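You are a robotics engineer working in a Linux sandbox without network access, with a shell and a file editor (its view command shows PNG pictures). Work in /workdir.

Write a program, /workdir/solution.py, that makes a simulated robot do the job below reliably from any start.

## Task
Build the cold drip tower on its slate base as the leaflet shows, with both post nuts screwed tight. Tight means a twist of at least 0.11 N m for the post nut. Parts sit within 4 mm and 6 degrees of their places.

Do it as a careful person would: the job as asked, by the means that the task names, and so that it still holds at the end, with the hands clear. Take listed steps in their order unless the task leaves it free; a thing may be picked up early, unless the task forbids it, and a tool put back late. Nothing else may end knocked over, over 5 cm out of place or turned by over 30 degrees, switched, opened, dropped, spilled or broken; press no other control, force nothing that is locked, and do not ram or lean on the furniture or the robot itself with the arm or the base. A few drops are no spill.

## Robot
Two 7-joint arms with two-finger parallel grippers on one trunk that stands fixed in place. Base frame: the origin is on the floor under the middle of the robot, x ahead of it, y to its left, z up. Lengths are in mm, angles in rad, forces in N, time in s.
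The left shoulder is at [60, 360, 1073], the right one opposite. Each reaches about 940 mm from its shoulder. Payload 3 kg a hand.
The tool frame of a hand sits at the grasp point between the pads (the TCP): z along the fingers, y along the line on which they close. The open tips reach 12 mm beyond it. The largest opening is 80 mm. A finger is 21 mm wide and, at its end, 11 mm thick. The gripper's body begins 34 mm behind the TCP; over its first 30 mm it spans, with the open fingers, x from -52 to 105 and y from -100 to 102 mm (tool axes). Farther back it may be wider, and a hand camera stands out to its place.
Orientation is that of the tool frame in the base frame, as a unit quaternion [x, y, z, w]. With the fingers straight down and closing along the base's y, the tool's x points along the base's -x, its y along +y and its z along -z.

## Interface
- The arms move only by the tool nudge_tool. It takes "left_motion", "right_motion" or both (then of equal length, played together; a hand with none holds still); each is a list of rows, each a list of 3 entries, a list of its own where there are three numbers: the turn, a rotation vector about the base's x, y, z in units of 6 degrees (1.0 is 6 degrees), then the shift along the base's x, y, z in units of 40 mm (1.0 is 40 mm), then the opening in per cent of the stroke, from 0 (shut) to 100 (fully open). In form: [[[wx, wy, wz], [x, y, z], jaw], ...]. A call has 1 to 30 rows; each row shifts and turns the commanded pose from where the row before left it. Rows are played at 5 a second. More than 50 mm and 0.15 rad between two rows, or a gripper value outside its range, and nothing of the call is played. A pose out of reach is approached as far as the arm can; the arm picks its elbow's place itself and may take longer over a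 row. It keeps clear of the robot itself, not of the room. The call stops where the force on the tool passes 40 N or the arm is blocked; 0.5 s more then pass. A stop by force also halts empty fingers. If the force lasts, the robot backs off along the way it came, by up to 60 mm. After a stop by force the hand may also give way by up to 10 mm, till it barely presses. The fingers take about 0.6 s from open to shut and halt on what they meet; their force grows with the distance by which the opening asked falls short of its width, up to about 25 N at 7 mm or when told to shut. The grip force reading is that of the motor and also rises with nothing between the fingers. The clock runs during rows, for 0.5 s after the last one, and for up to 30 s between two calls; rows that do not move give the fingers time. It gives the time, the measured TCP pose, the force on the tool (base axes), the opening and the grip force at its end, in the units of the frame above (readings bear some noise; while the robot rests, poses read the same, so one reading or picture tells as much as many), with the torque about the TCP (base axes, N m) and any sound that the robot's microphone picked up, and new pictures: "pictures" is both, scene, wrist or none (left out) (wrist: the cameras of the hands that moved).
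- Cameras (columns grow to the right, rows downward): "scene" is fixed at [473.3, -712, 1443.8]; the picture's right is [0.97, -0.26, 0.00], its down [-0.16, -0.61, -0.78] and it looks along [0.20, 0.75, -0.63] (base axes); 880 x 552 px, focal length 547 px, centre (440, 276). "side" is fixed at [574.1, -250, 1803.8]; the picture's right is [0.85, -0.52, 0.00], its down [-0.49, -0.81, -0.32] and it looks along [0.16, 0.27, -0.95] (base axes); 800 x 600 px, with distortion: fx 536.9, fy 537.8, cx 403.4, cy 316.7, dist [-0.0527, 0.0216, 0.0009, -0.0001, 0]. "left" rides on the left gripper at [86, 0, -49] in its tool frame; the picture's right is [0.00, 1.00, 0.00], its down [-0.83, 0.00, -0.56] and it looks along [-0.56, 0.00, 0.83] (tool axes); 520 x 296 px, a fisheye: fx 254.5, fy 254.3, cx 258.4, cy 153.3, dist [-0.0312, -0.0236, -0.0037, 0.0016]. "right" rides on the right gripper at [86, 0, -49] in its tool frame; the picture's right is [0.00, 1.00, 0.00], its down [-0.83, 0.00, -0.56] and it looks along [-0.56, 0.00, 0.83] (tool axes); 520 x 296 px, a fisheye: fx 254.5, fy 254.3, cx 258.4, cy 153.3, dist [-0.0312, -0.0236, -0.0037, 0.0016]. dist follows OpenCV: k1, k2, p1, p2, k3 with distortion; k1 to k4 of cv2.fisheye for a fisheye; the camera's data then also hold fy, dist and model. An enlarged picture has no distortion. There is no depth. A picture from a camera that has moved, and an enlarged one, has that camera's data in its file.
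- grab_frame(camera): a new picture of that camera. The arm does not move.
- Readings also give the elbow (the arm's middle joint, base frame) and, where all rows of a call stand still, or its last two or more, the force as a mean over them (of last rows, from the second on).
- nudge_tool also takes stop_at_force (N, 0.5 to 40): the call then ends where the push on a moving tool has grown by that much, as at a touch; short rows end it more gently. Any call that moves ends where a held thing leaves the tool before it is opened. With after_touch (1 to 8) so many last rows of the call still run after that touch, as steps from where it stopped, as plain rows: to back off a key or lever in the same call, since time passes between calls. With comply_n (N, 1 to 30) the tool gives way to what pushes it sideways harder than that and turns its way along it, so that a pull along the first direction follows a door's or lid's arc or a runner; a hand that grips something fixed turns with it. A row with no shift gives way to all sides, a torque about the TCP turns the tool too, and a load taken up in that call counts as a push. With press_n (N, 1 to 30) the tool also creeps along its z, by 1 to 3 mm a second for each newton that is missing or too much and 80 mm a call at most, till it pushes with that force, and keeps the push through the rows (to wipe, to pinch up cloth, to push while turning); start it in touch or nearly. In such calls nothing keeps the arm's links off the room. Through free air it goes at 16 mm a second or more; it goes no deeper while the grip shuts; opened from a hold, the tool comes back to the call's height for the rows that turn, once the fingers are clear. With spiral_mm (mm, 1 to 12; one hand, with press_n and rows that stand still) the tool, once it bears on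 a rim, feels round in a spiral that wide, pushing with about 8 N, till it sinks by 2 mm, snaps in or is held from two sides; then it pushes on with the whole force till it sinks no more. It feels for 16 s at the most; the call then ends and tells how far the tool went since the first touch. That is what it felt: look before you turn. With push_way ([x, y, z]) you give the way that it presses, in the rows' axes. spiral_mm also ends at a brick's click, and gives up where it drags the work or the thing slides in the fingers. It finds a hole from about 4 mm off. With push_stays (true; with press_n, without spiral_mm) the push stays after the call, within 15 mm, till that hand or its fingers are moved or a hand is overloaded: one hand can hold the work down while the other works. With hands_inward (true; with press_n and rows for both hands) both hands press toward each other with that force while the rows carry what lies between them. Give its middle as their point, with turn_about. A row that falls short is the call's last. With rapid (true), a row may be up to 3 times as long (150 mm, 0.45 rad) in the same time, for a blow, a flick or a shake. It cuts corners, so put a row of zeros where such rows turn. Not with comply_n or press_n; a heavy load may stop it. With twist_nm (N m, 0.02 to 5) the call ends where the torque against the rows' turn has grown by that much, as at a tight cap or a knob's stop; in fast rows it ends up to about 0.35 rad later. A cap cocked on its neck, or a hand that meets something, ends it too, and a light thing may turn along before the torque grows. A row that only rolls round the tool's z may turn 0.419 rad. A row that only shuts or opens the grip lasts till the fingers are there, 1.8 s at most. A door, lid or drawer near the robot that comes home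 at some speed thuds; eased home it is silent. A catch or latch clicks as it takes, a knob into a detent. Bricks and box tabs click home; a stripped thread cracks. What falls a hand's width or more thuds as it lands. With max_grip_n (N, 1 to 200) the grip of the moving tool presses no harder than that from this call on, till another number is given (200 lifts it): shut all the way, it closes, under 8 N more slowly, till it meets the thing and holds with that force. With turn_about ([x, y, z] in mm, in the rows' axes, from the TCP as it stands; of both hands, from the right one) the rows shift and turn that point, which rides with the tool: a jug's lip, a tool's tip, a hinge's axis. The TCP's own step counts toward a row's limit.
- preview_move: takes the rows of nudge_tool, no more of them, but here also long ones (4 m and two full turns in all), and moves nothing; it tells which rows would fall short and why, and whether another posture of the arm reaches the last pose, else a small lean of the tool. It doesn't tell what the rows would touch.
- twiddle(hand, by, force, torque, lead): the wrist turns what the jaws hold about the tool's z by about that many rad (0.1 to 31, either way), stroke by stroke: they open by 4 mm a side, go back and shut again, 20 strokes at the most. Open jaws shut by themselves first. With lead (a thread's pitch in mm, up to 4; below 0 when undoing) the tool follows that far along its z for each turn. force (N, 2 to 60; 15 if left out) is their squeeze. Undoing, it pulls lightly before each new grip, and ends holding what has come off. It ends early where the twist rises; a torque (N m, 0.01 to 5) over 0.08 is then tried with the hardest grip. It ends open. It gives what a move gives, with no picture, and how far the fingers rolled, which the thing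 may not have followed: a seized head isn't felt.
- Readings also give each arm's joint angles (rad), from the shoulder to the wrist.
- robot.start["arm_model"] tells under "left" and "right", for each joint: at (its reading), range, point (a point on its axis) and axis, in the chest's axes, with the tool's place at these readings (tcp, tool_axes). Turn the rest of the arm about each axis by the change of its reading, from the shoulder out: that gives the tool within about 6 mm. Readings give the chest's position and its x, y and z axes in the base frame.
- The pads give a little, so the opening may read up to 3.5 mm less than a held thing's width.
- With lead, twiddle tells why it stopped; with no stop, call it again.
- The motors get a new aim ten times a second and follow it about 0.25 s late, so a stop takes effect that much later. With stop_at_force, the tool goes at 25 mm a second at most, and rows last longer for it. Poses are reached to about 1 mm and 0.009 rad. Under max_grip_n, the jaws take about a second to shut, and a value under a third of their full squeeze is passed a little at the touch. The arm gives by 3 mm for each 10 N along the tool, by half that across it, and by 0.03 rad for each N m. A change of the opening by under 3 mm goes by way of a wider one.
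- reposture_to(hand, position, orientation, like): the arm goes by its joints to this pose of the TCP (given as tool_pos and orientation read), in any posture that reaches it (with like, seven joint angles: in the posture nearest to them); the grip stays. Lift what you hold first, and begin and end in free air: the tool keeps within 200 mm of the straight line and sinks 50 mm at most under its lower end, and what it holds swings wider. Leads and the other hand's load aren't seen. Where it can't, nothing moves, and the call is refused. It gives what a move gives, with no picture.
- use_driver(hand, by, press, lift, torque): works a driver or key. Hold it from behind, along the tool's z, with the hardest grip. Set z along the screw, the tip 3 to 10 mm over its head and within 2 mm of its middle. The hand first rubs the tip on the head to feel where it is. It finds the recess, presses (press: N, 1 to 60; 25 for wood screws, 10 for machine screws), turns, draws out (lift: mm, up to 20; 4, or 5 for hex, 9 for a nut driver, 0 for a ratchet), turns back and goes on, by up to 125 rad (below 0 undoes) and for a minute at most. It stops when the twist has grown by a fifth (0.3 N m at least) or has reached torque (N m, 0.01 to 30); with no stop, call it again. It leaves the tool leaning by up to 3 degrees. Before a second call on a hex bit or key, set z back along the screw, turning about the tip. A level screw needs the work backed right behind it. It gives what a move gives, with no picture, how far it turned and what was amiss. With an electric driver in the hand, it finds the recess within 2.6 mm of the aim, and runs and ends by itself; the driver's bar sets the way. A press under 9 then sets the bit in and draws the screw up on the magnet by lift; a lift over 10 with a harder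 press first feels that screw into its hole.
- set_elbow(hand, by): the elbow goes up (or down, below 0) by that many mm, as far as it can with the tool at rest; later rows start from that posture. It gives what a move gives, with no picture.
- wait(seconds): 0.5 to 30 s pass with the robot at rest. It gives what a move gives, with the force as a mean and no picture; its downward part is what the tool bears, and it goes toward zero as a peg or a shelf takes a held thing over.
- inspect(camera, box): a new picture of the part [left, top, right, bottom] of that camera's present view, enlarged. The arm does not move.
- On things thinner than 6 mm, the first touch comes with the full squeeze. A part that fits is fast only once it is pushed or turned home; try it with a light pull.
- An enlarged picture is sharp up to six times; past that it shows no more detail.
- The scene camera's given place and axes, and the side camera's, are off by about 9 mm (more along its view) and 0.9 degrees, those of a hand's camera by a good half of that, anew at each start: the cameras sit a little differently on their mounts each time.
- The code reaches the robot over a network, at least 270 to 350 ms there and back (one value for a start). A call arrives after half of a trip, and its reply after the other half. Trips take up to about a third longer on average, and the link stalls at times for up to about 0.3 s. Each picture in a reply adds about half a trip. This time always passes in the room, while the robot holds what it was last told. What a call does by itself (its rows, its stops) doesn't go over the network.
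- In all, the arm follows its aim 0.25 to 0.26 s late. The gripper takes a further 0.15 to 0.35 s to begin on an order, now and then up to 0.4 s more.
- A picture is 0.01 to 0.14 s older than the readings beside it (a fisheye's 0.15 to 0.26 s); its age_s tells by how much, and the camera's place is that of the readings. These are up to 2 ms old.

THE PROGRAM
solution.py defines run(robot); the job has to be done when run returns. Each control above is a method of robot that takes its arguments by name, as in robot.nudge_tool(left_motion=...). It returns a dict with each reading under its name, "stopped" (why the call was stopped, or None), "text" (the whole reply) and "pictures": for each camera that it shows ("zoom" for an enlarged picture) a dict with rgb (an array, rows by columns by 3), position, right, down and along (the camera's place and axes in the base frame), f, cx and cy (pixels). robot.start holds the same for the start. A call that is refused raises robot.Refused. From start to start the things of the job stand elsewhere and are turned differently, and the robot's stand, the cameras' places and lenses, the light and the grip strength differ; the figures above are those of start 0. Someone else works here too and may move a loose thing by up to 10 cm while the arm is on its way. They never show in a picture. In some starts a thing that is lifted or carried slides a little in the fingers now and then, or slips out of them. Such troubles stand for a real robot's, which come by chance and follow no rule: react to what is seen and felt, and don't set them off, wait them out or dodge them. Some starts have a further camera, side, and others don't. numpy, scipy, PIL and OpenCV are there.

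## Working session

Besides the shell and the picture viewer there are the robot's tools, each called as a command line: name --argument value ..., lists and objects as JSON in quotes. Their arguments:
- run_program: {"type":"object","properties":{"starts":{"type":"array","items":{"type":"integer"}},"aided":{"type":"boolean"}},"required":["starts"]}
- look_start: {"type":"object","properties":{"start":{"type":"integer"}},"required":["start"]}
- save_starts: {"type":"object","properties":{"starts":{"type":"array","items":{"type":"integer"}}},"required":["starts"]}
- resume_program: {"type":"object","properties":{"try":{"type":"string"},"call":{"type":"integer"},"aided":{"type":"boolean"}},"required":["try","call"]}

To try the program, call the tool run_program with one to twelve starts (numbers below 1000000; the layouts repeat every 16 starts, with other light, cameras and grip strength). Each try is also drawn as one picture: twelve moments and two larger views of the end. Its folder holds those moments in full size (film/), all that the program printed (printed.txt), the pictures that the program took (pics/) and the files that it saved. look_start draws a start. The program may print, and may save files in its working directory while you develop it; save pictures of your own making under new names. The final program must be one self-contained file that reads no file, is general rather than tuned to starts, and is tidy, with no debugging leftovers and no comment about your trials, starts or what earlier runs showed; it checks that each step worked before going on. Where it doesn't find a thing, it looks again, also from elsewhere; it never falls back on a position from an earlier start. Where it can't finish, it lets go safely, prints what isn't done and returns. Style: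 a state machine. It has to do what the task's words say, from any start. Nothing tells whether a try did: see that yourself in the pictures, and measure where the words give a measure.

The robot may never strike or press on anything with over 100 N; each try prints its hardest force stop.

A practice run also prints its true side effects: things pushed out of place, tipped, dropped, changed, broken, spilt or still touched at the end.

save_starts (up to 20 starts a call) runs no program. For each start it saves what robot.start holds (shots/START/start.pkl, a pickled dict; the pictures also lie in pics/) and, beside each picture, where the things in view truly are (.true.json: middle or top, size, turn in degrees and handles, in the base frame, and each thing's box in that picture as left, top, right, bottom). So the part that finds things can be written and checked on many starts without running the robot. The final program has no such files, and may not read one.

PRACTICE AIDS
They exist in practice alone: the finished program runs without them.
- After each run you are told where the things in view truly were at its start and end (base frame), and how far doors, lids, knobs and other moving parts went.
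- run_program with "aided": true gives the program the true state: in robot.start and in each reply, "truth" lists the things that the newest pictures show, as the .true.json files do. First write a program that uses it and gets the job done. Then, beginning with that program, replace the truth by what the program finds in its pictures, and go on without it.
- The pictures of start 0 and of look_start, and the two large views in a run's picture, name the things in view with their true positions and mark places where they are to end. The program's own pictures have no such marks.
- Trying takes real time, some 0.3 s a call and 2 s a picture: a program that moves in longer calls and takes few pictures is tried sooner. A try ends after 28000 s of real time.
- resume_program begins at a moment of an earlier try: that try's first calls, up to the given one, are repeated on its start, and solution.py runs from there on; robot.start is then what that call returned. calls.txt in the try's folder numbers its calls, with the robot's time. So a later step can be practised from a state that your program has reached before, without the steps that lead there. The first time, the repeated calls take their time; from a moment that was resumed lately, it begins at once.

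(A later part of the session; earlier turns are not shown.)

run_program --starts '[41,42,45,47,52,49,51,53,54,48,56,34]' --aided true

```text
start 41: the program crashed; ended at 2259 s after 762 calls; force stops 1, the hardest at 40 N; side effects: tower shelf on the floor; tower high on the floor; tower nut on the floor; tower tank broken; picture: runs/026_start41/film.png
truly, at the start (base frame, mm): dark post middle [825.0, 285.0, 831.0], turned -90.0 degrees; pale post middle [745.0, 285.0, 819.0], turned -90.0 degrees; tower shelf middle [825.0, 85.0, 763.0], turned -90.0 degrees; dark post middle [825.0, -365.0, 831.0], turned -90.0 degrees; pale post middle [745.0, -365.0, 819.0], turned -90.0 degrees; tower shelf middle [825.0, -165.0, 763.0], turned -90.0 degrees; amber carafe middle [572.0, 315.0, 787.0], turned -13.0 degrees; carafe funnel middle [683.0, 289.0, 756.0], turned 12.0 degrees; brew glass middle [710.0, 125.0, 783.0], turned -90.0 degrees; coffee basket middle [559.0, -8.0, 772.0], turned 111.0 degrees; copper spreader middle [661.0, -403.0, 759.0], turned -64.0 degrees; blue water tank middle [710.0, -205.0, 793.0], turned -90.0 degrees; tank lid middle [565.0, -360.0, 757.0], turned -131.0 degrees; drip needle middle [605.0, -281.0, 799.0], turned -90.0 degrees; post nut middle [815.0, 243.0, 758.0], turned 107.0 degrees; post nut middle [857.0, -285.0, 758.0], turned -90.0 degrees
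truly, at the end (base frame, mm): dark post middle [675.0, 38.0, 837.0], turned 4.0 degrees; pale post middle [227.0, -94.0, 68.0], turned -14.0 degrees; tower shelf middle [300.0, -44.0, 55.0], turned -1.0 degrees; dark post middle [658.0, -109.0, 837.0], turned -63.0 degrees; pale post middle [368.0, -96.0, 23.0], turned -9.0 degrees; tower shelf middle [665.0, -36.0, 901.0], turned -97.0 degrees; amber carafe middle [666.0, -35.0, 817.0], turned -20.0 degrees; carafe funnel middle [667.0, -35.0, 857.0], turned 114.0 degrees; brew glass middle [807.0, -73.0, 772.0], turned 114.0 degrees; coffee basket middle [787.0, -82.0, 772.0], turned -78.0 degrees; copper spreader middle [752.0, -25.0, 761.0], turned 55.0 degrees; blue water tank middle [7656.0, 8272.0, -60039.0], turned -149.0 degrees; tank lid middle [479.0, 185.0, 9.0], turned -165.0 degrees; drip needle middle [674.0, -31.0, 874.0], turned 131.0 degrees; post nut middle [232.0, -29.0, 81.0], turned 163.0 degrees; post nut middle [373.0, -30.0, 35.0], turned -174.0 degrees
carry: the right hand has lost what it held
approach: the left arm was held up: stopped in row 13 (left hand): the force on the tool passed its limit at 40 N (the readings are from after the stop); the commanded pose is now the measured one
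verify: the needle is not seen in its place
Traceback (most recent call last):
  File "solution.py", line 2081, in run
    _run(robot)
    ~~~~^^^^^^^
  File "solution.py", line 2031, in run
    b.run()
    ~~~~~^^
  File "solution.py", line 1566, in run
    state = state()
  File "solution.py", line 2001, in g
    return f(self, *a, **k)
  File "solution.py", line 1616, in survey
    self.scout.survey(again=self.surveys > 1)
    ~~~~~~~~~~~~~~~~~^^^^^^^^^^^^^^^^^^^^^^^^
  File "solution.py", line 1258, in survey
    views += self.watch(patch, 330, views[-2:-1] if again else ())
             ~~~~~~~~~~^^^^^^^^^^^^^^^^^^^^^^^^^^^^^^^^^^^^^^^^^^^
  File "solution.py", line 1167, in watch
    return [arm.look(points)]
            ~~~~~~~~^^^^^^^^
  File "solution.py", line 1100, in look
    return self.look_at_box([*low, *np.maximum(high, low + 40)])
           ~~~~~~~~~~~~~~~~^^^^^^^^^^^^^^^^^^^^^^^^^^^^^^^^^^^^^
  File "solution.py", line 1966, in _logged
    v = _look(self, box)
  File "solution.py", line 1105, in look_at_box
    picture = self.robot.inspect(camera=self.name, box=[int(edge) for edge in box])["pictures"]["zoom"]
              ~~~~~~~~~~~~~~~~~~^^^^^^^^^^^^^^^^^^^^^^^^^^^^^^^^^^^^^^^^^^^^^^^^^^^
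  File "solution.py", line 1948, in call
    if TAG['clock'] > globals().get('CAP', 1900): raise RuntimeError('time cap')
                                                  ^^^^^^^^^^^^^^^^^^^^^^^^^^^^^^
RuntimeError: time cap

start 42: the program ran to its end; ended at 1531 s after 608 calls; force stops 0; side effects: none; picture: runs/026_start42/film.png
truly, at the start (base frame, mm): dark post middle [825.0, 285.0, 831.0], turned -90.0 degrees; pale post middle [745.0, 285.0, 819.0], turned -90.0 degrees; tower shelf middle [825.0, 85.0, 763.0], turned -90.0 degrees; dark post middle [825.0, -365.0, 831.0], turned -90.0 degrees; pale post middle [745.0, -365.0, 819.0], turned -90.0 degrees; tower shelf middle [825.0, -165.0, 763.0], turned -90.0 degrees; amber carafe middle [555.0, 32.0, 787.0], turned 172.0 degrees; carafe funnel middle [713.0, 183.0, 756.0], turned -67.0 degrees; brew glass middle [617.0, 116.0, 783.0], turned -137.0 degrees; coffee basket middle [842.0, 225.0, 772.0], turned -165.0 degrees; copper spreader middle [884.0, -416.0, 759.0], turned -22.0 degrees; blue water tank middle [710.0, -205.0, 793.0], turned -90.0 degrees; tank lid middle [570.0, -396.0, 757.0], turned 24.0 degrees; drip needle middle [605.0, -281.0, 799.0], turned -90.0 degrees; post nut middle [756.0, -31.0, 758.0], turned -153.0 degrees; post nut middle [915.0, -254.0, 758.0], turned 179.0 degrees
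truly, at the end (base frame, mm): dark post middle [665.0, 35.0, 837.0], turned -116.0 degrees; pale post middle [665.0, 35.0, 977.0], turned -142.0 degrees; tower shelf middle [665.0, -40.0, 1029.0], turned -90.0 degrees; dark post middle [664.0, -113.0, 837.0], turned -66.0 degrees; pale post middle [665.0, -113.0, 977.0], turned -126.0 degrees; tower shelf middle [666.0, -39.0, 901.0], turned -90.0 degrees; amber carafe middle [665.0, -39.0, 817.0], turned 123.0 degrees; carafe funnel middle [665.0, -39.0, 857.0], turned 174.0 degrees; brew glass middle [666.0, -40.0, 921.0], turned -61.0 degrees; coffee basket middle [666.0, -39.0, 942.0], turned -177.0 degrees; copper spreader middle [666.0, -39.0, 970.0], turned 34.0 degrees; blue water tank middle [665.0, -39.0, 1059.0], turned -157.0 degrees; tank lid middle [665.0, -40.0, 1106.0], turned 42.0 degrees; drip needle middle [666.0, -40.0, 1080.0], turned -162.0 degrees; post nut middle [665.0, 35.0, 1044.0], turned -71.0 degrees; post nut middle [665.0, -113.0, 1044.0], turned -46.0 degrees
carry: the left hand has lost what it held
carry: the left hand has lost what it held
lift: the left hand has lost what it held
lift: the shelf does not come up
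carry: the right hand has lost what it held
the tower is built

start 45: the program ran to its end; ended at 1710 s after 676 calls; force stops 0; side effects: none; picture: runs/026_start45/film.png
truly, at the start (base frame, mm): dark post middle [825.0, 285.0, 831.0], turned -90.0 degrees; pale post middle [745.0, 285.0, 819.0], turned -90.0 degrees; tower shelf middle [825.0, 85.0, 763.0], turned -90.0 degrees; dark post middle [825.0, -365.0, 831.0], turned -90.0 degrees; pale post middle [745.0, -365.0, 819.0], turned -90.0 degrees; tower shelf middle [825.0, -165.0, 763.0], turned -90.0 degrees; amber carafe middle [552.0, 77.0, 787.0], turned -23.0 degrees; carafe funnel middle [648.0, 328.0, 756.0], turned 51.0 degrees; brew glass middle [912.0, 329.0, 783.0], turned 73.0 degrees; coffee basket middle [546.0, 204.0, 772.0], turned 149.0 degrees; copper spreader middle [683.0, -298.0, 759.0], turned -176.0 degrees; blue water tank middle [564.0, -390.0, 793.0], turned 45.0 degrees; tank lid middle [598.0, -219.0, 757.0], turned -92.0 degrees; drip needle middle [605.0, -281.0, 799.0], turned -90.0 degrees; post nut middle [885.0, 125.0, 758.0], turned -16.0 degrees; post nut middle [759.0, -63.0, 758.0], turned 56.0 degrees
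truly, at the end (base frame, mm): dark post middle [666.0, 34.0, 837.0], turned -115.0 degrees; pale post middle [665.0, 35.0, 977.0], turned -151.0 degrees; tower shelf middle [665.0, -40.0, 1029.0], turned -90.0 degrees; dark post middle [665.0, -114.0, 837.0], turned -66.0 degrees; pale post middle [666.0, -114.0, 977.0], turned -127.0 degrees; tower shelf middle [665.0, -39.0, 901.0], turned -90.0 degrees; amber carafe middle [666.0, -41.0, 817.0], turned -21.0 degrees; carafe funnel middle [666.0, -40.0, 857.0], turned 51.0 degrees; brew glass middle [665.0, -40.0, 921.0], turned 3.0 degrees; coffee basket middle [665.0, -40.0, 942.0], turned 156.0 degrees; copper spreader middle [666.0, -40.0, 970.0], turned 32.0 degrees; blue water tank middle [664.0, -41.0, 1059.0], turned 52.0 degrees; tank lid middle [665.0, -41.0, 1106.0], turned -118.0 degrees; drip needle middle [665.0, -40.0, 1080.0], turned -125.0 degrees; post nut middle [666.0, -114.0, 1044.0], turned 176.0 degrees; post nut middle [665.0, 35.0, 1044.0], turned 85.0 degrees
lift: the right hand has lost what it held
carry: the right hand has lost what it held
lift: the right hand has lost what it held
approach: the hand met something over the lid
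approach: the hand met something over the lid
lift: the right hand has lost what it held
carry: the right hand has lost what it held
grasp: the needle is not where it was
the tower is built

start 47: the program ran to its end; ended at 1535 s after 615 calls; force stops 0; side effects: none; picture: runs/026_start47/film.png
truly, at the start (base frame, mm): dark post middle [825.0, 285.0, 831.0], turned -90.0 degrees; pale post middle [745.0, 285.0, 819.0], turned -90.0 degrees; tower shelf middle [825.0, 85.0, 763.0], turned -90.0 degrees; dark post middle [825.0, -365.0, 831.0], turned -90.0 degrees; pale post middle [745.0, -365.0, 819.0], turned -90.0 degrees; tower shelf middle [825.0, -165.0, 763.0], turned -90.0 degrees; amber carafe middle [561.0, 5.0, 787.0], turned -82.0 degrees; carafe funnel middle [550.0, 142.0, 756.0], turned -50.0 degrees; brew glass middle [710.0, 125.0, 783.0], turned -90.0 degrees; coffee basket middle [885.0, 220.0, 772.0], turned 2.0 degrees; copper spreader middle [911.0, -332.0, 759.0], turned -45.0 degrees; blue water tank middle [710.0, -257.0, 793.0], turned -105.0 degrees; tank lid middle [631.0, -227.0, 757.0], turned 1.0 degrees; drip needle middle [605.0, -281.0, 799.0], turned -90.0 degrees; post nut middle [648.0, 351.0, 751.0], turned -77.0 degrees; post nut middle [622.0, -347.0, 758.0], turned 152.0 degrees
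truly, at the end (base frame, mm): dark post middle [666.0, 34.0, 837.0], turned -114.0 degrees; pale post middle [666.0, 34.0, 977.0], turned -134.0 degrees; tower shelf middle [665.0, -39.0, 1029.0], turned -91.0 degrees; dark post middle [665.0, -114.0, 837.0], turned -58.0 degrees; pale post middle [665.0, -114.0, 977.0], turned -130.0 degrees; tower shelf middle [666.0, -39.0, 901.0], turned -90.0 degrees; amber carafe middle [665.0, -41.0, 817.0], turned -117.0 degrees; carafe funnel middle [665.0, -40.0, 857.0], turned -58.0 degrees; brew glass middle [666.0, -39.0, 921.0], turned -58.0 degrees; coffee basket middle [666.0, -39.0, 942.0], turned -55.0 degrees; copper spreader middle [666.0, -40.0, 970.0], turned 27.0 degrees; blue water tank middle [665.0, -39.0, 1059.0], turned -177.0 degrees; tank lid middle [666.0, -40.0, 1106.0], turned -47.0 degrees; drip needle middle [665.0, -39.0, 1080.0], turned -170.0 degrees; post nut middle [666.0, 34.0, 1044.0], turned 157.0 degrees; post nut middle [665.0, -114.0, 1044.0], turned -19.0 degrees
approach: the hand met something over the lid
approach: the hand met something over the lid
approach: the hand met something over the lid
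approach: the hand met something over the lid
approach: the hand met something over the lid
approach: the hand met something over the lid
approach: the hand met something over the lid
the tower is built

start 52: the program ran to its end; ended at 1470 s after 568 calls; force stops 0; side effects: none; picture: runs/026_start52/film.png
truly, at the start (base frame, mm): dark post middle [825.0, 335.0, 831.0], turned -90.0 degrees; pale post middle [745.0, 335.0, 819.0], turned -90.0 degrees; tower shelf middle [825.0, 135.0, 763.0], turned -90.0 degrees; dark post middle [825.0, -315.0, 831.0], turned -90.0 degrees; pale post middle [745.0, -315.0, 819.0], turned -90.0 degrees; tower shelf middle [825.0, -115.0, 763.0], turned -90.0 degrees; amber carafe middle [554.0, 60.0, 787.0], turned -94.0 degrees; carafe funnel middle [565.0, 304.0, 756.0], turned 64.0 degrees; brew glass middle [636.0, 172.0, 783.0], turned 66.0 degrees; coffee basket middle [831.0, 402.0, 769.0], turned 85.0 degrees; copper spreader middle [680.0, -274.0, 759.0], turned 2.0 degrees; blue water tank middle [574.0, -293.0, 793.0], turned 104.0 degrees; tank lid middle [558.0, -170.0, 757.0], turned -161.0 degrees; drip needle middle [605.0, -231.0, 799.0], turned -90.0 degrees; post nut middle [699.0, 239.0, 758.0], turned 62.0 degrees; post nut middle [703.0, -354.0, 758.0], turned -27.0 degrees
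truly, at the end (base frame, mm): dark post middle [665.0, 83.0, 837.0], turned -123.0 degrees; pale post middle [665.0, 84.0, 977.0], turned -144.0 degrees; tower shelf middle [666.0, 10.0, 901.0], turned -90.0 degrees; dark post middle [666.0, -64.0, 837.0], turned -65.0 degrees; pale post middle [665.0, -63.0, 977.0], turned -114.0 degrees; tower shelf middle [665.0, 10.0, 1029.0], turned -90.0 degrees; amber carafe middle [665.0, 11.0, 817.0], turned -123.0 degrees; carafe funnel middle [664.0, 11.0, 857.0], turned 64.0 degrees; brew glass middle [666.0, 11.0, 921.0], turned 66.0 degrees; coffee basket middle [665.0, 11.0, 942.0], turned 84.0 degrees; copper spreader middle [665.0, 12.0, 970.0], turned -94.0 degrees; blue water tank middle [664.0, 11.0, 1059.0], turned 127.0 degrees; tank lid middle [664.0, 12.0, 1106.0], turned -116.0 degrees; drip needle middle [664.0, 12.0, 1080.0], turned -162.0 degrees; post nut middle [665.0, 84.0, 1044.0], turned -79.0 degrees; post nut middle [665.0, -63.0, 1044.0], turned -142.0 degrees
carry: the left hand has lost what it held
the tower is built

start 49: the program crashed; ended at 2259 s after 796 calls; force stops 2, the hardest at 50 N; side effects: none; picture: runs/026_start49/film.png
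truly, at the start (base frame, mm): dark post middle [825.0, 385.0, 831.0], turned -90.0 degrees; pale post middle [745.0, 385.0, 819.0], turned -90.0 degrees; tower shelf middle [825.0, 185.0, 763.0], turned -90.0 degrees; dark post middle [825.0, -265.0, 831.0], turned -90.0 degrees; pale post middle [745.0, -265.0, 819.0], turned -90.0 degrees; tower shelf middle [825.0, -65.0, 763.0], turned -90.0 degrees; amber carafe middle [539.0, 173.0, 787.0], turned -139.0 degrees; carafe funnel middle [597.0, 363.0, 756.0], turned -21.0 degrees; brew glass middle [546.0, 35.0, 783.0], turned -148.0 degrees; coffee basket middle [908.0, 322.0, 772.0], turned 137.0 degrees; copper spreader middle [686.0, -265.0, 759.0], turned -64.0 degrees; blue water tank middle [710.0, -105.0, 793.0], turned -90.0 degrees; tank lid middle [542.0, -208.0, 757.0], turned -73.0 degrees; drip needle middle [605.0, -181.0, 799.0], turned -90.0 degrees; post nut middle [716.0, 286.0, 758.0], turned -129.0 degrees; post nut middle [619.0, -264.0, 758.0], turned -90.0 degrees
truly, at the end (base frame, mm): dark post middle [665.0, -14.0, 837.0], turned -136.0 degrees; pale post middle [665.0, 134.0, 977.0], turned -140.0 degrees; tower shelf middle [666.0, 60.0, 901.0], turned -90.0 degrees; dark post middle [665.0, 134.0, 837.0], turned -74.0 degrees; pale post middle [665.0, -14.0, 977.0], turned -126.0 degrees; tower shelf middle [665.0, 61.0, 1029.0], turned -90.0 degrees; amber carafe middle [665.0, 60.0, 817.0], turned -139.0 degrees; carafe funnel middle [666.0, 59.0, 857.0], turned -21.0 degrees; brew glass middle [666.0, 59.0, 921.0], turned -178.0 degrees; coffee basket middle [665.0, 60.0, 942.0], turned 176.0 degrees; copper spreader middle [665.0, 60.0, 970.0], turned -168.0 degrees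; blue water tank middle [665.0, 61.0, 1059.0], turned -98.0 degrees; tank lid middle [542.0, -208.0, 757.0], turned -73.0 degrees; drip needle middle [606.0, -180.0, 799.0], turned -101.0 degrees; post nut middle [665.0, 134.0, 1044.0], turned 149.0 degrees; post nut middle [665.0, -14.0, 1044.0], turned 102.0 degrees
carry: the left hand has lost what it held
approach: the hand met something over the basket
approach: the left arm was held up: stopped in row 5 (left hand): the force on the tool passed its limit at 48 N (the readings are from after the stop); the commanded pose is now the measured one
approach: the basket is not where it was
approach: the hand met something over the basket
approach: the left arm was held up: stopped in row 17 (left hand): the force on the tool passed its limit at 50 N (the readings are from after the stop); the commanded pose is now the measured one
carry: the left hand has lost what it held
grasp: the hand met something at the lid
Traceback (most recent call last):
  File "solution.py", line 2081, in run
    _run(robot)
    ~~~~^^^^^^^
  File "solution.py", line 2031, in run
    b.run()
    ~~~~~^^
  File "solution.py", line 1566, in run
    state = state()
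  File "solution.py", line 2001, in g
    return f(self, *a, **k)
  File "solution.py", line 1637, in approach
    arm.travel(drawn_back(job.pick))
    ~~~~~~~~~~^^^^^^^^^^^^^^^^^^^^^^
  File "solution.py", line 1045, in travel
    self.follow(pose, last)
    ~~~~~~~~~~~^^^^^^^^^^^^
  File "solution.py", line 1040, in follow
    self.glide(states, last)
    ~~~~~~~~~~^^^^^^^^^^^^^^
  File "solution.py", line 1023, in glide
    stopped = self.play(tool_poses(np.array(rows)))
  File "solution.py", line 998, in play
    reply = self.robot.nudge_tool(**{self.name + "_motion": rows}, **options)
  File "solution.py", line 1948, in call
    if TAG['clock'] > globals().get('CAP', 1900): raise RuntimeError('time cap')
                                                  ^^^^^^^^^^^^^^^^^^^^^^^^^^^^^^
RuntimeError: time cap

start 51: the program ran to its end; ended at 1487 s after 609 calls; force stops 0; side effects: none; picture: runs/026_start51/film.png
truly, at the start (base frame, mm): dark post middle [825.0, 335.0, 831.0], turned -90.0 degrees; pale post middle [745.0, 335.0, 819.0], turned -90.0 degrees; tower shelf middle [825.0, 135.0, 763.0], turned -90.0 degrees; dark post middle [825.0, -315.0, 831.0], turned -90.0 degrees; pale post middle [745.0, -315.0, 819.0], turned -90.0 degrees; tower shelf middle [825.0, -115.0, 763.0], turned -90.0 degrees; amber carafe middle [635.0, 187.0, 787.0], turned 169.0 degrees; carafe funnel middle [574.0, 362.0, 756.0], turned -73.0 degrees; brew glass middle [710.0, 175.0, 783.0], turned -90.0 degrees; coffee basket middle [674.0, 275.0, 772.0], turned -180.0 degrees; copper spreader middle [746.0, -234.0, 759.0], turned 81.0 degrees; blue water tank middle [897.0, -307.0, 793.0], turned 94.0 degrees; tank lid middle [564.0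, -45.0, 757.0], turned 91.0 degrees; drip needle middle [605.0, -231.0, 799.0], turned -90.0 degrees; post nut middle [668.0, 375.0, 758.0], turned 110.0 degrees; post nut middle [537.0, -163.0, 758.0], turned 178.0 degrees
truly, at the end (base frame, mm): dark post middle [666.0, 84.0, 837.0], turned -115.0 degrees; pale post middle [666.0, 83.0, 977.0], turned -91.0 degrees; tower shelf middle [665.0, 10.0, 1029.0], turned -90.0 degrees; dark post middle [666.0, -64.0, 837.0], turned -58.0 degrees; pale post middle [666.0, -63.0, 977.0], turned -122.0 degrees; tower shelf middle [666.0, 10.0, 901.0], turned -90.0 degrees; amber carafe middle [665.0, 9.0, 817.0], turned 108.0 degrees; carafe funnel middle [665.0, 9.0, 857.0], turned -73.0 degrees; brew glass middle [666.0, 11.0, 921.0], turned -58.0 degrees; coffee basket middle [666.0, 10.0, 942.0], turned 180.0 degrees; copper spreader middle [667.0, 10.0, 970.0], turned 93.0 degrees; blue water tank middle [665.0, 10.0, 1059.0], turned 130.0 degrees; tank lid middle [665.0, 11.0, 1106.0], turned -37.0 degrees; drip needle middle [665.0, 11.0, 1080.0], turned -170.0 degrees; post nut middle [666.0, 83.0, 1044.0], turned -19.0 degrees; post nut middle [666.0, -63.0, 1044.0], turned 77.0 degrees
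carry: the left hand has lost what it held
carry: the right hand has lost what it held
the tower is built

start 53: the program ran to its end; ended at 2140 s after 790 calls; force stops 0; side effects: none; picture: runs/026_start53/film.png
truly, at the start (base frame, mm): dark post middle [825.0, 285.0, 831.0], turned -90.0 degrees; pale post middle [745.0, 285.0, 819.0], turned -90.0 degrees; tower shelf middle [825.0, 85.0, 763.0], turned -90.0 degrees; dark post middle [825.0, -365.0, 831.0], turned -90.0 degrees; pale post middle [745.0, -365.0, 819.0], turned -90.0 degrees; tower shelf middle [825.0, -165.0, 763.0], turned -90.0 degrees; amber carafe middle [630.0, 178.0, 787.0], turned -60.0 degrees; carafe funnel middle [749.0, 197.0, 756.0], turned 81.0 degrees; brew glass middle [909.0, 272.0, 783.0], turned -131.0 degrees; coffee basket middle [539.0, -53.0, 772.0], turned -22.0 degrees; copper spreader middle [669.0, -385.0, 759.0], turned -123.0 degrees; blue water tank middle [742.0, -249.0, 793.0], turned -120.0 degrees; tank lid middle [591.0, -212.0, 757.0], turned 115.0 degrees; drip needle middle [605.0, -281.0, 799.0], turned -90.0 degrees; post nut middle [608.0, 268.0, 758.0], turned -55.0 degrees; post nut middle [831.0, -418.0, 758.0], turned 147.0 degrees
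truly, at the end (base frame, mm): dark post middle [665.0, 34.0, 837.0], turned -113.0 degrees; pale post middle [665.0, 34.0, 977.0], turned -159.0 degrees; tower shelf middle [664.0, -39.0, 1029.0], turned -90.0 degrees; dark post middle [665.0, -114.0, 837.0], turned -64.0 degrees; pale post middle [665.0, -113.0, 977.0], turned -119.0 degrees; tower shelf middle [665.0, -41.0, 901.0], turned -90.0 degrees; amber carafe middle [665.0, -40.0, 817.0], turned -63.0 degrees; carafe funnel middle [665.0, -40.0, 857.0], turned 89.0 degrees; brew glass middle [665.0, -41.0, 921.0], turned 120.0 degrees; coffee basket middle [665.0, -42.0, 942.0], turned -56.0 degrees; copper spreader middle [664.0, -43.0, 970.0], turned 172.0 degrees; blue water tank middle [665.0, -39.0, 1059.0], turned -176.0 degrees; tank lid middle [664.0, -39.0, 1106.0], turned 99.0 degrees; drip needle middle [664.0, -38.0, 1080.0], turned -163.0 degrees; post nut middle [665.0, 34.0, 1044.0], turned 112.0 degrees; post nut middle [665.0, -113.0, 1044.0], turned -27.0 degrees
carry: the left hand has lost what it held
carry: the left hand has lost what it held
approach: the tank is not where it was
verify: the tank is not seen in its place
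approach: the hand met something over the tank
approach: the hand met something over the tank
approach: the hand met something over the tank
grasp: the hand met something at the tank
approach: the hand met something over the tank
approach: the hand met something over the tank
carry: the right arm finds no clear way
the tower is built

start 54: the program ran to its end; ended at 1027 s after 281 calls; force stops 0; side effects: tower carafe on the floor; picture: runs/026_start54/film.png
truly, at the start (base frame, mm): dark post middle [825.0, 235.0, 831.0], turned -90.0 degrees; pale post middle [745.0, 235.0, 819.0], turned -90.0 degrees; tower shelf middle [825.0, 35.0, 763.0], turned -90.0 degrees; dark post middle [825.0, -415.0, 831.0], turned -90.0 degrees; pale post middle [745.0, -415.0, 819.0], turned -90.0 degrees; tower shelf middle [825.0, -215.0, 763.0], turned -90.0 degrees; amber carafe middle [582.0, 282.0, 787.0], turned 90.0 degrees; carafe funnel middle [572.0, 165.0, 756.0], turned -57.0 degrees; brew glass middle [800.0, 184.0, 783.0], turned -175.0 degrees; coffee basket middle [682.0, 112.0, 772.0], turned 168.0 degrees; copper spreader middle [542.0, -381.0, 759.0], turned -41.0 degrees; blue water tank middle [753.0, -245.0, 793.0], turned -177.0 degrees; tank lid middle [543.0, -238.0, 757.0], turned -95.0 degrees; drip needle middle [605.0, -331.0, 799.0], turned -90.0 degrees; post nut middle [877.0, 213.0, 758.0], turned -27.0 degrees; post nut middle [910.0, -347.0, 758.0], turned 172.0 degrees
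truly, at the end (base frame, mm): dark post middle [825.0, 235.0, 831.0], turned -90.0 degrees; pale post middle [745.0, 235.0, 819.0], turned -90.0 degrees; tower shelf middle [825.0, 35.0, 763.0], turned -90.0 degrees; dark post middle [825.0, -415.0, 831.0], turned -90.0 degrees; pale post middle [745.0, -415.0, 819.0], turned -90.0 degrees; tower shelf middle [825.0, -215.0, 763.0], turned -90.0 degrees; amber carafe middle [578.0, 429.0, 39.0], turned 110.0 degrees; carafe funnel middle [572.0, 165.0, 756.0], turned -57.0 degrees; brew glass middle [800.0, 184.0, 783.0], turned -175.0 degrees; coffee basket middle [682.0, 112.0, 772.0], turned 168.0 degrees; copper spreader middle [542.0, -381.0, 759.0], turned -40.0 degrees; blue water tank middle [753.0, -245.0, 793.0], turned -177.0 degrees; tank lid middle [543.0, -238.0, 757.0], turned -94.0 degrees; drip needle middle [605.0, -331.0, 799.0], turned -90.0 degrees; post nut middle [877.0, 213.0, 758.0], turned -27.0 degrees; post nut middle [910.0, -347.0, 758.0], turned 172.0 degrees
carry: the left hand has lost what it held
not done: carafe, dark post, dark post, funnel, shelf, glass, pale post, pale post, basket, spreader, shelf, nut, nut, tank, lid, needle

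start 48: the program ran to its end; ended at 1485 s after 595 calls; force stops 0; side effects: none; picture: runs/026_start48/film.png
truly, at the start (base frame, mm): dark post middle [825.0, 335.0, 831.0], turned -90.0 degrees; pale post middle [745.0, 335.0, 819.0], turned -90.0 degrees; tower shelf middle [825.0, 135.0, 763.0], turned -90.0 degrees; dark post middle [825.0, -315.0, 831.0], turned -90.0 degrees; pale post middle [745.0, -315.0, 819.0], turned -90.0 degrees; tower shelf middle [825.0, -115.0, 763.0], turned -90.0 degrees; amber carafe middle [588.0, 195.0, 787.0], turned 41.0 degrees; carafe funnel middle [541.0, 32.0, 756.0], turned 147.0 degrees; brew glass middle [580.0, 347.0, 783.0], turned -55.0 degrees; coffee basket middle [689.0, 366.0, 772.0], turned 171.0 degrees; copper spreader middle [665.0, -293.0, 759.0], turned 70.0 degrees; blue water tank middle [710.0, -155.0, 793.0], turned -90.0 degrees; tank lid middle [571.0, -304.0, 757.0], turned 64.0 degrees; drip needle middle [605.0, -231.0, 799.0], turned -90.0 degrees; post nut middle [870.0, 404.0, 750.0], turned 98.0 degrees; post nut middle [890.0, -345.0, 758.0], turned 50.0 degrees
truly, at the end (base frame, mm): dark post middle [666.0, 84.0, 837.0], turned -145.0 degrees; pale post middle [666.0, 83.0, 977.0], turned -149.0 degrees; tower shelf middle [666.0, 11.0, 901.0], turned -90.0 degrees; dark post middle [665.0, -64.0, 837.0], turned -66.0 degrees; pale post middle [665.0, -64.0, 977.0], turned -112.0 degrees; tower shelf middle [665.0, 9.0, 1029.0], turned -91.0 degrees; amber carafe middle [665.0, 10.0, 817.0], turned 39.0 degrees; carafe funnel middle [665.0, 10.0, 857.0], turned 123.0 degrees; brew glass middle [666.0, 10.0, 921.0], turned -58.0 degrees; coffee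 basket middle [666.0, 10.0, 942.0], turned 157.0 degrees; copper spreader middle [666.0, 10.0, 970.0], turned -10.0 degrees; blue water tank middle [665.0, 10.0, 1059.0], turned -148.0 degrees; tank lid middle [666.0, 10.0, 1106.0], turned 6.0 degrees; drip needle middle [665.0, 10.0, 1080.0], turned -170.0 degrees; post nut middle [665.0, -64.0, 1044.0], turned -33.0 degrees; post nut middle [666.0, 83.0, 1044.0], turned -74.0 degrees
carry: the left arm was held up: stopped in row 7 (left hand): the arm was blocked (hand on something outside); the commanded pose is now the measured one
carry: the right hand has lost what it held
grasp: the basket is not where it was
carry: the right hand has lost what it held
the tower is built

start 56: the program ran to its end; ended at 1653 s after 553 calls; force stops 0; side effects: tower high on the floor; picture: runs/026_start56/film.png
truly, at the start (base frame, mm): dark post middle [825.0, 185.0, 831.0], turned -90.0 degrees; pale post middle [745.0, 185.0, 819.0], turned -90.0 degrees; tower shelf middle [825.0, -15.0, 763.0], turned -90.0 degrees; dark post middle [825.0, -465.0, 831.0], turned -90.0 degrees; pale post middle [745.0, -465.0, 819.0], turned -90.0 degrees; tower shelf middle [825.0, -265.0, 763.0], turned -90.0 degrees; amber carafe middle [564.0, -168.0, 787.0], turned 10.0 degrees; carafe funnel middle [731.0, 105.0, 756.0], turned -111.0 degrees; brew glass middle [710.0, 25.0, 783.0], turned -90.0 degrees; coffee basket middle [669.0, 189.0, 772.0], turned 111.0 degrees; copper spreader middle [809.0, -408.0, 759.0], turned -106.0 degrees; blue water tank middle [912.0, -411.0, 793.0], turned 68.0 degrees; tank lid middle [673.0, -390.0, 757.0], turned -112.0 degrees; drip needle middle [605.0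, -381.0, 799.0], turned -90.0 degrees; post nut middle [878.0, 132.0, 758.0], turned 85.0 degrees; post nut middle [561.0, -428.0, 758.0], turned -51.0 degrees
truly, at the end (base frame, mm): dark post middle [665.0, -66.0, 837.0], turned -125.0 degrees; pale post middle [-42.0, -485.0, 11.0], turned -32.0 degrees; tower shelf middle [796.0, -147.0, 763.0], turned -78.0 degrees; dark post middle [666.0, -214.0, 837.0], turned -57.0 degrees; pale post middle [758.0, -224.0, 759.0], turned 23.0 degrees; tower shelf middle [666.0, -139.0, 901.0], turned -90.0 degrees; amber carafe middle [665.0, -141.0, 817.0], turned 41.0 degrees; carafe funnel middle [666.0, -140.0, 857.0], turned -21.0 degrees; brew glass middle [666.0, -139.0, 921.0], turned 135.0 degrees; coffee basket middle [665.0, -139.0, 942.0], turned 176.0 degrees; copper spreader middle [666.0, -138.0, 970.0], turned -100.0 degrees; blue water tank middle [912.0, -411.0, 793.0], turned 68.0 degrees; tank lid middle [649.0, -438.0, 757.0], turned -110.0 degrees; drip needle middle [605.0, -381.0, 799.0], turned -90.0 degrees; post nut middle [878.0, 132.0, 758.0], turned 85.0 degrees; post nut middle [561.0, -428.0, 758.0], turned -51.0 degrees
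approach: the hand met something over the funnel
grasp: the hand met something at the funnel
carry: the right hand has lost what it held
grasp: the hand met something at the pale post
carry: the right hand has lost what it held
verify: the shelf is not seen in its place
not done: shelf, nut, nut, tank, lid, needle

start 34: the program ran to its end; ended at 69 s after 39 calls; force stops 0; side effects: none; picture: runs/026_start34/film.png
truly, at the start (base frame, mm): dark post middle [825.0, 285.0, 831.0], turned -90.0 degrees; pale post middle [745.0, 285.0, 819.0], turned -90.0 degrees; tower shelf middle [825.0, 85.0, 763.0], turned -90.0 degrees; dark post middle [825.0, -365.0, 831.0], turned -90.0 degrees; pale post middle [745.0, -365.0, 819.0], turned -90.0 degrees; tower shelf middle [825.0, -165.0, 763.0], turned -90.0 degrees; amber carafe middle [611.0, 124.0, 787.0], turned 102.0 degrees; carafe funnel middle [561.0, 269.0, 756.0], turned -58.0 degrees; brew glass middle [910.0, -87.0, 783.0], turned 87.0 degrees; coffee basket middle [720.0, 198.0, 772.0], turned -178.0 degrees; copper spreader middle [606.0, -366.0, 759.0], turned -92.0 degrees; blue water tank middle [554.0, -124.0, 793.0], turned -173.0 degrees; tank lid middle [701.0, -292.0, 757.0], turned 158.0 degrees; drip needle middle [605.0, -281.0, 799.0], turned -90.0 degrees; post nut middle [653.0, 336.0, 758.0], turned 50.0 degrees; post nut middle [534.0, -222.0, 758.0], turned 146.0 degrees
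truly, at the end (base frame, mm): dark post middle [825.0, 285.0, 831.0], turned -90.0 degrees; pale post middle [745.0, 285.0, 819.0], turned -90.0 degrees; tower shelf middle [825.0, 85.0, 763.0], turned -90.0 degrees; dark post middle [825.0, -365.0, 831.0], turned -90.0 degrees; pale post middle [745.0, -365.0, 819.0], turned -90.0 degrees; tower shelf middle [825.0, -165.0, 763.0], turned -90.0 degrees; amber carafe middle [611.0, 124.0, 787.0], turned 102.0 degrees; carafe funnel middle [561.0, 269.0, 756.0], turned -58.0 degrees; brew glass middle [910.0, -87.0, 783.0], turned 87.0 degrees; coffee basket middle [720.0, 198.0, 772.0], turned -178.0 degrees; copper spreader middle [606.0, -366.0, 759.0], turned -91.0 degrees; blue water tank middle [554.0, -124.0, 793.0], turned -173.0 degrees; tank lid middle [701.0, -292.0, 757.0], turned 158.0 degrees; drip needle middle [605.0, -281.0, 799.0], turned -88.0 degrees; post nut middle [653.0, 336.0, 758.0], turned 50.0 degrees; post nut middle [534.0, -222.0, 758.0], turned 146.0 degrees
```

```bash
cd /workdir; ls; ls runs | tail -30; wc -l src/*.py
```

```text
dev
pics
runs
shots
solution.py
src
start0
022_start20
022_start21
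022_start22
022_start23
023_start16
024_start16
025_start24
025_start25
025_start26
025_start27
025_start28
025_start29
025_start30
025_start31
025_start32
025_start34
025_start36
025_start39
026_start34
026_start41
026_start42
026_start45
026_start47
026_start48
026_start49
026_start51
026_start52
026_start53
026_start54
026_start56
  106 src/10_head.py
  170 src/20_shapes.py
   70 src/30_parts.py
  284 src/40_vision.py
  205 src/50_room.py
   94 src/55_search.py
  194 src/60_arm.py
  142 src/65_scout.py
  274 src/70_plan.py
  391 src/80_builder.py
 1930 total
```

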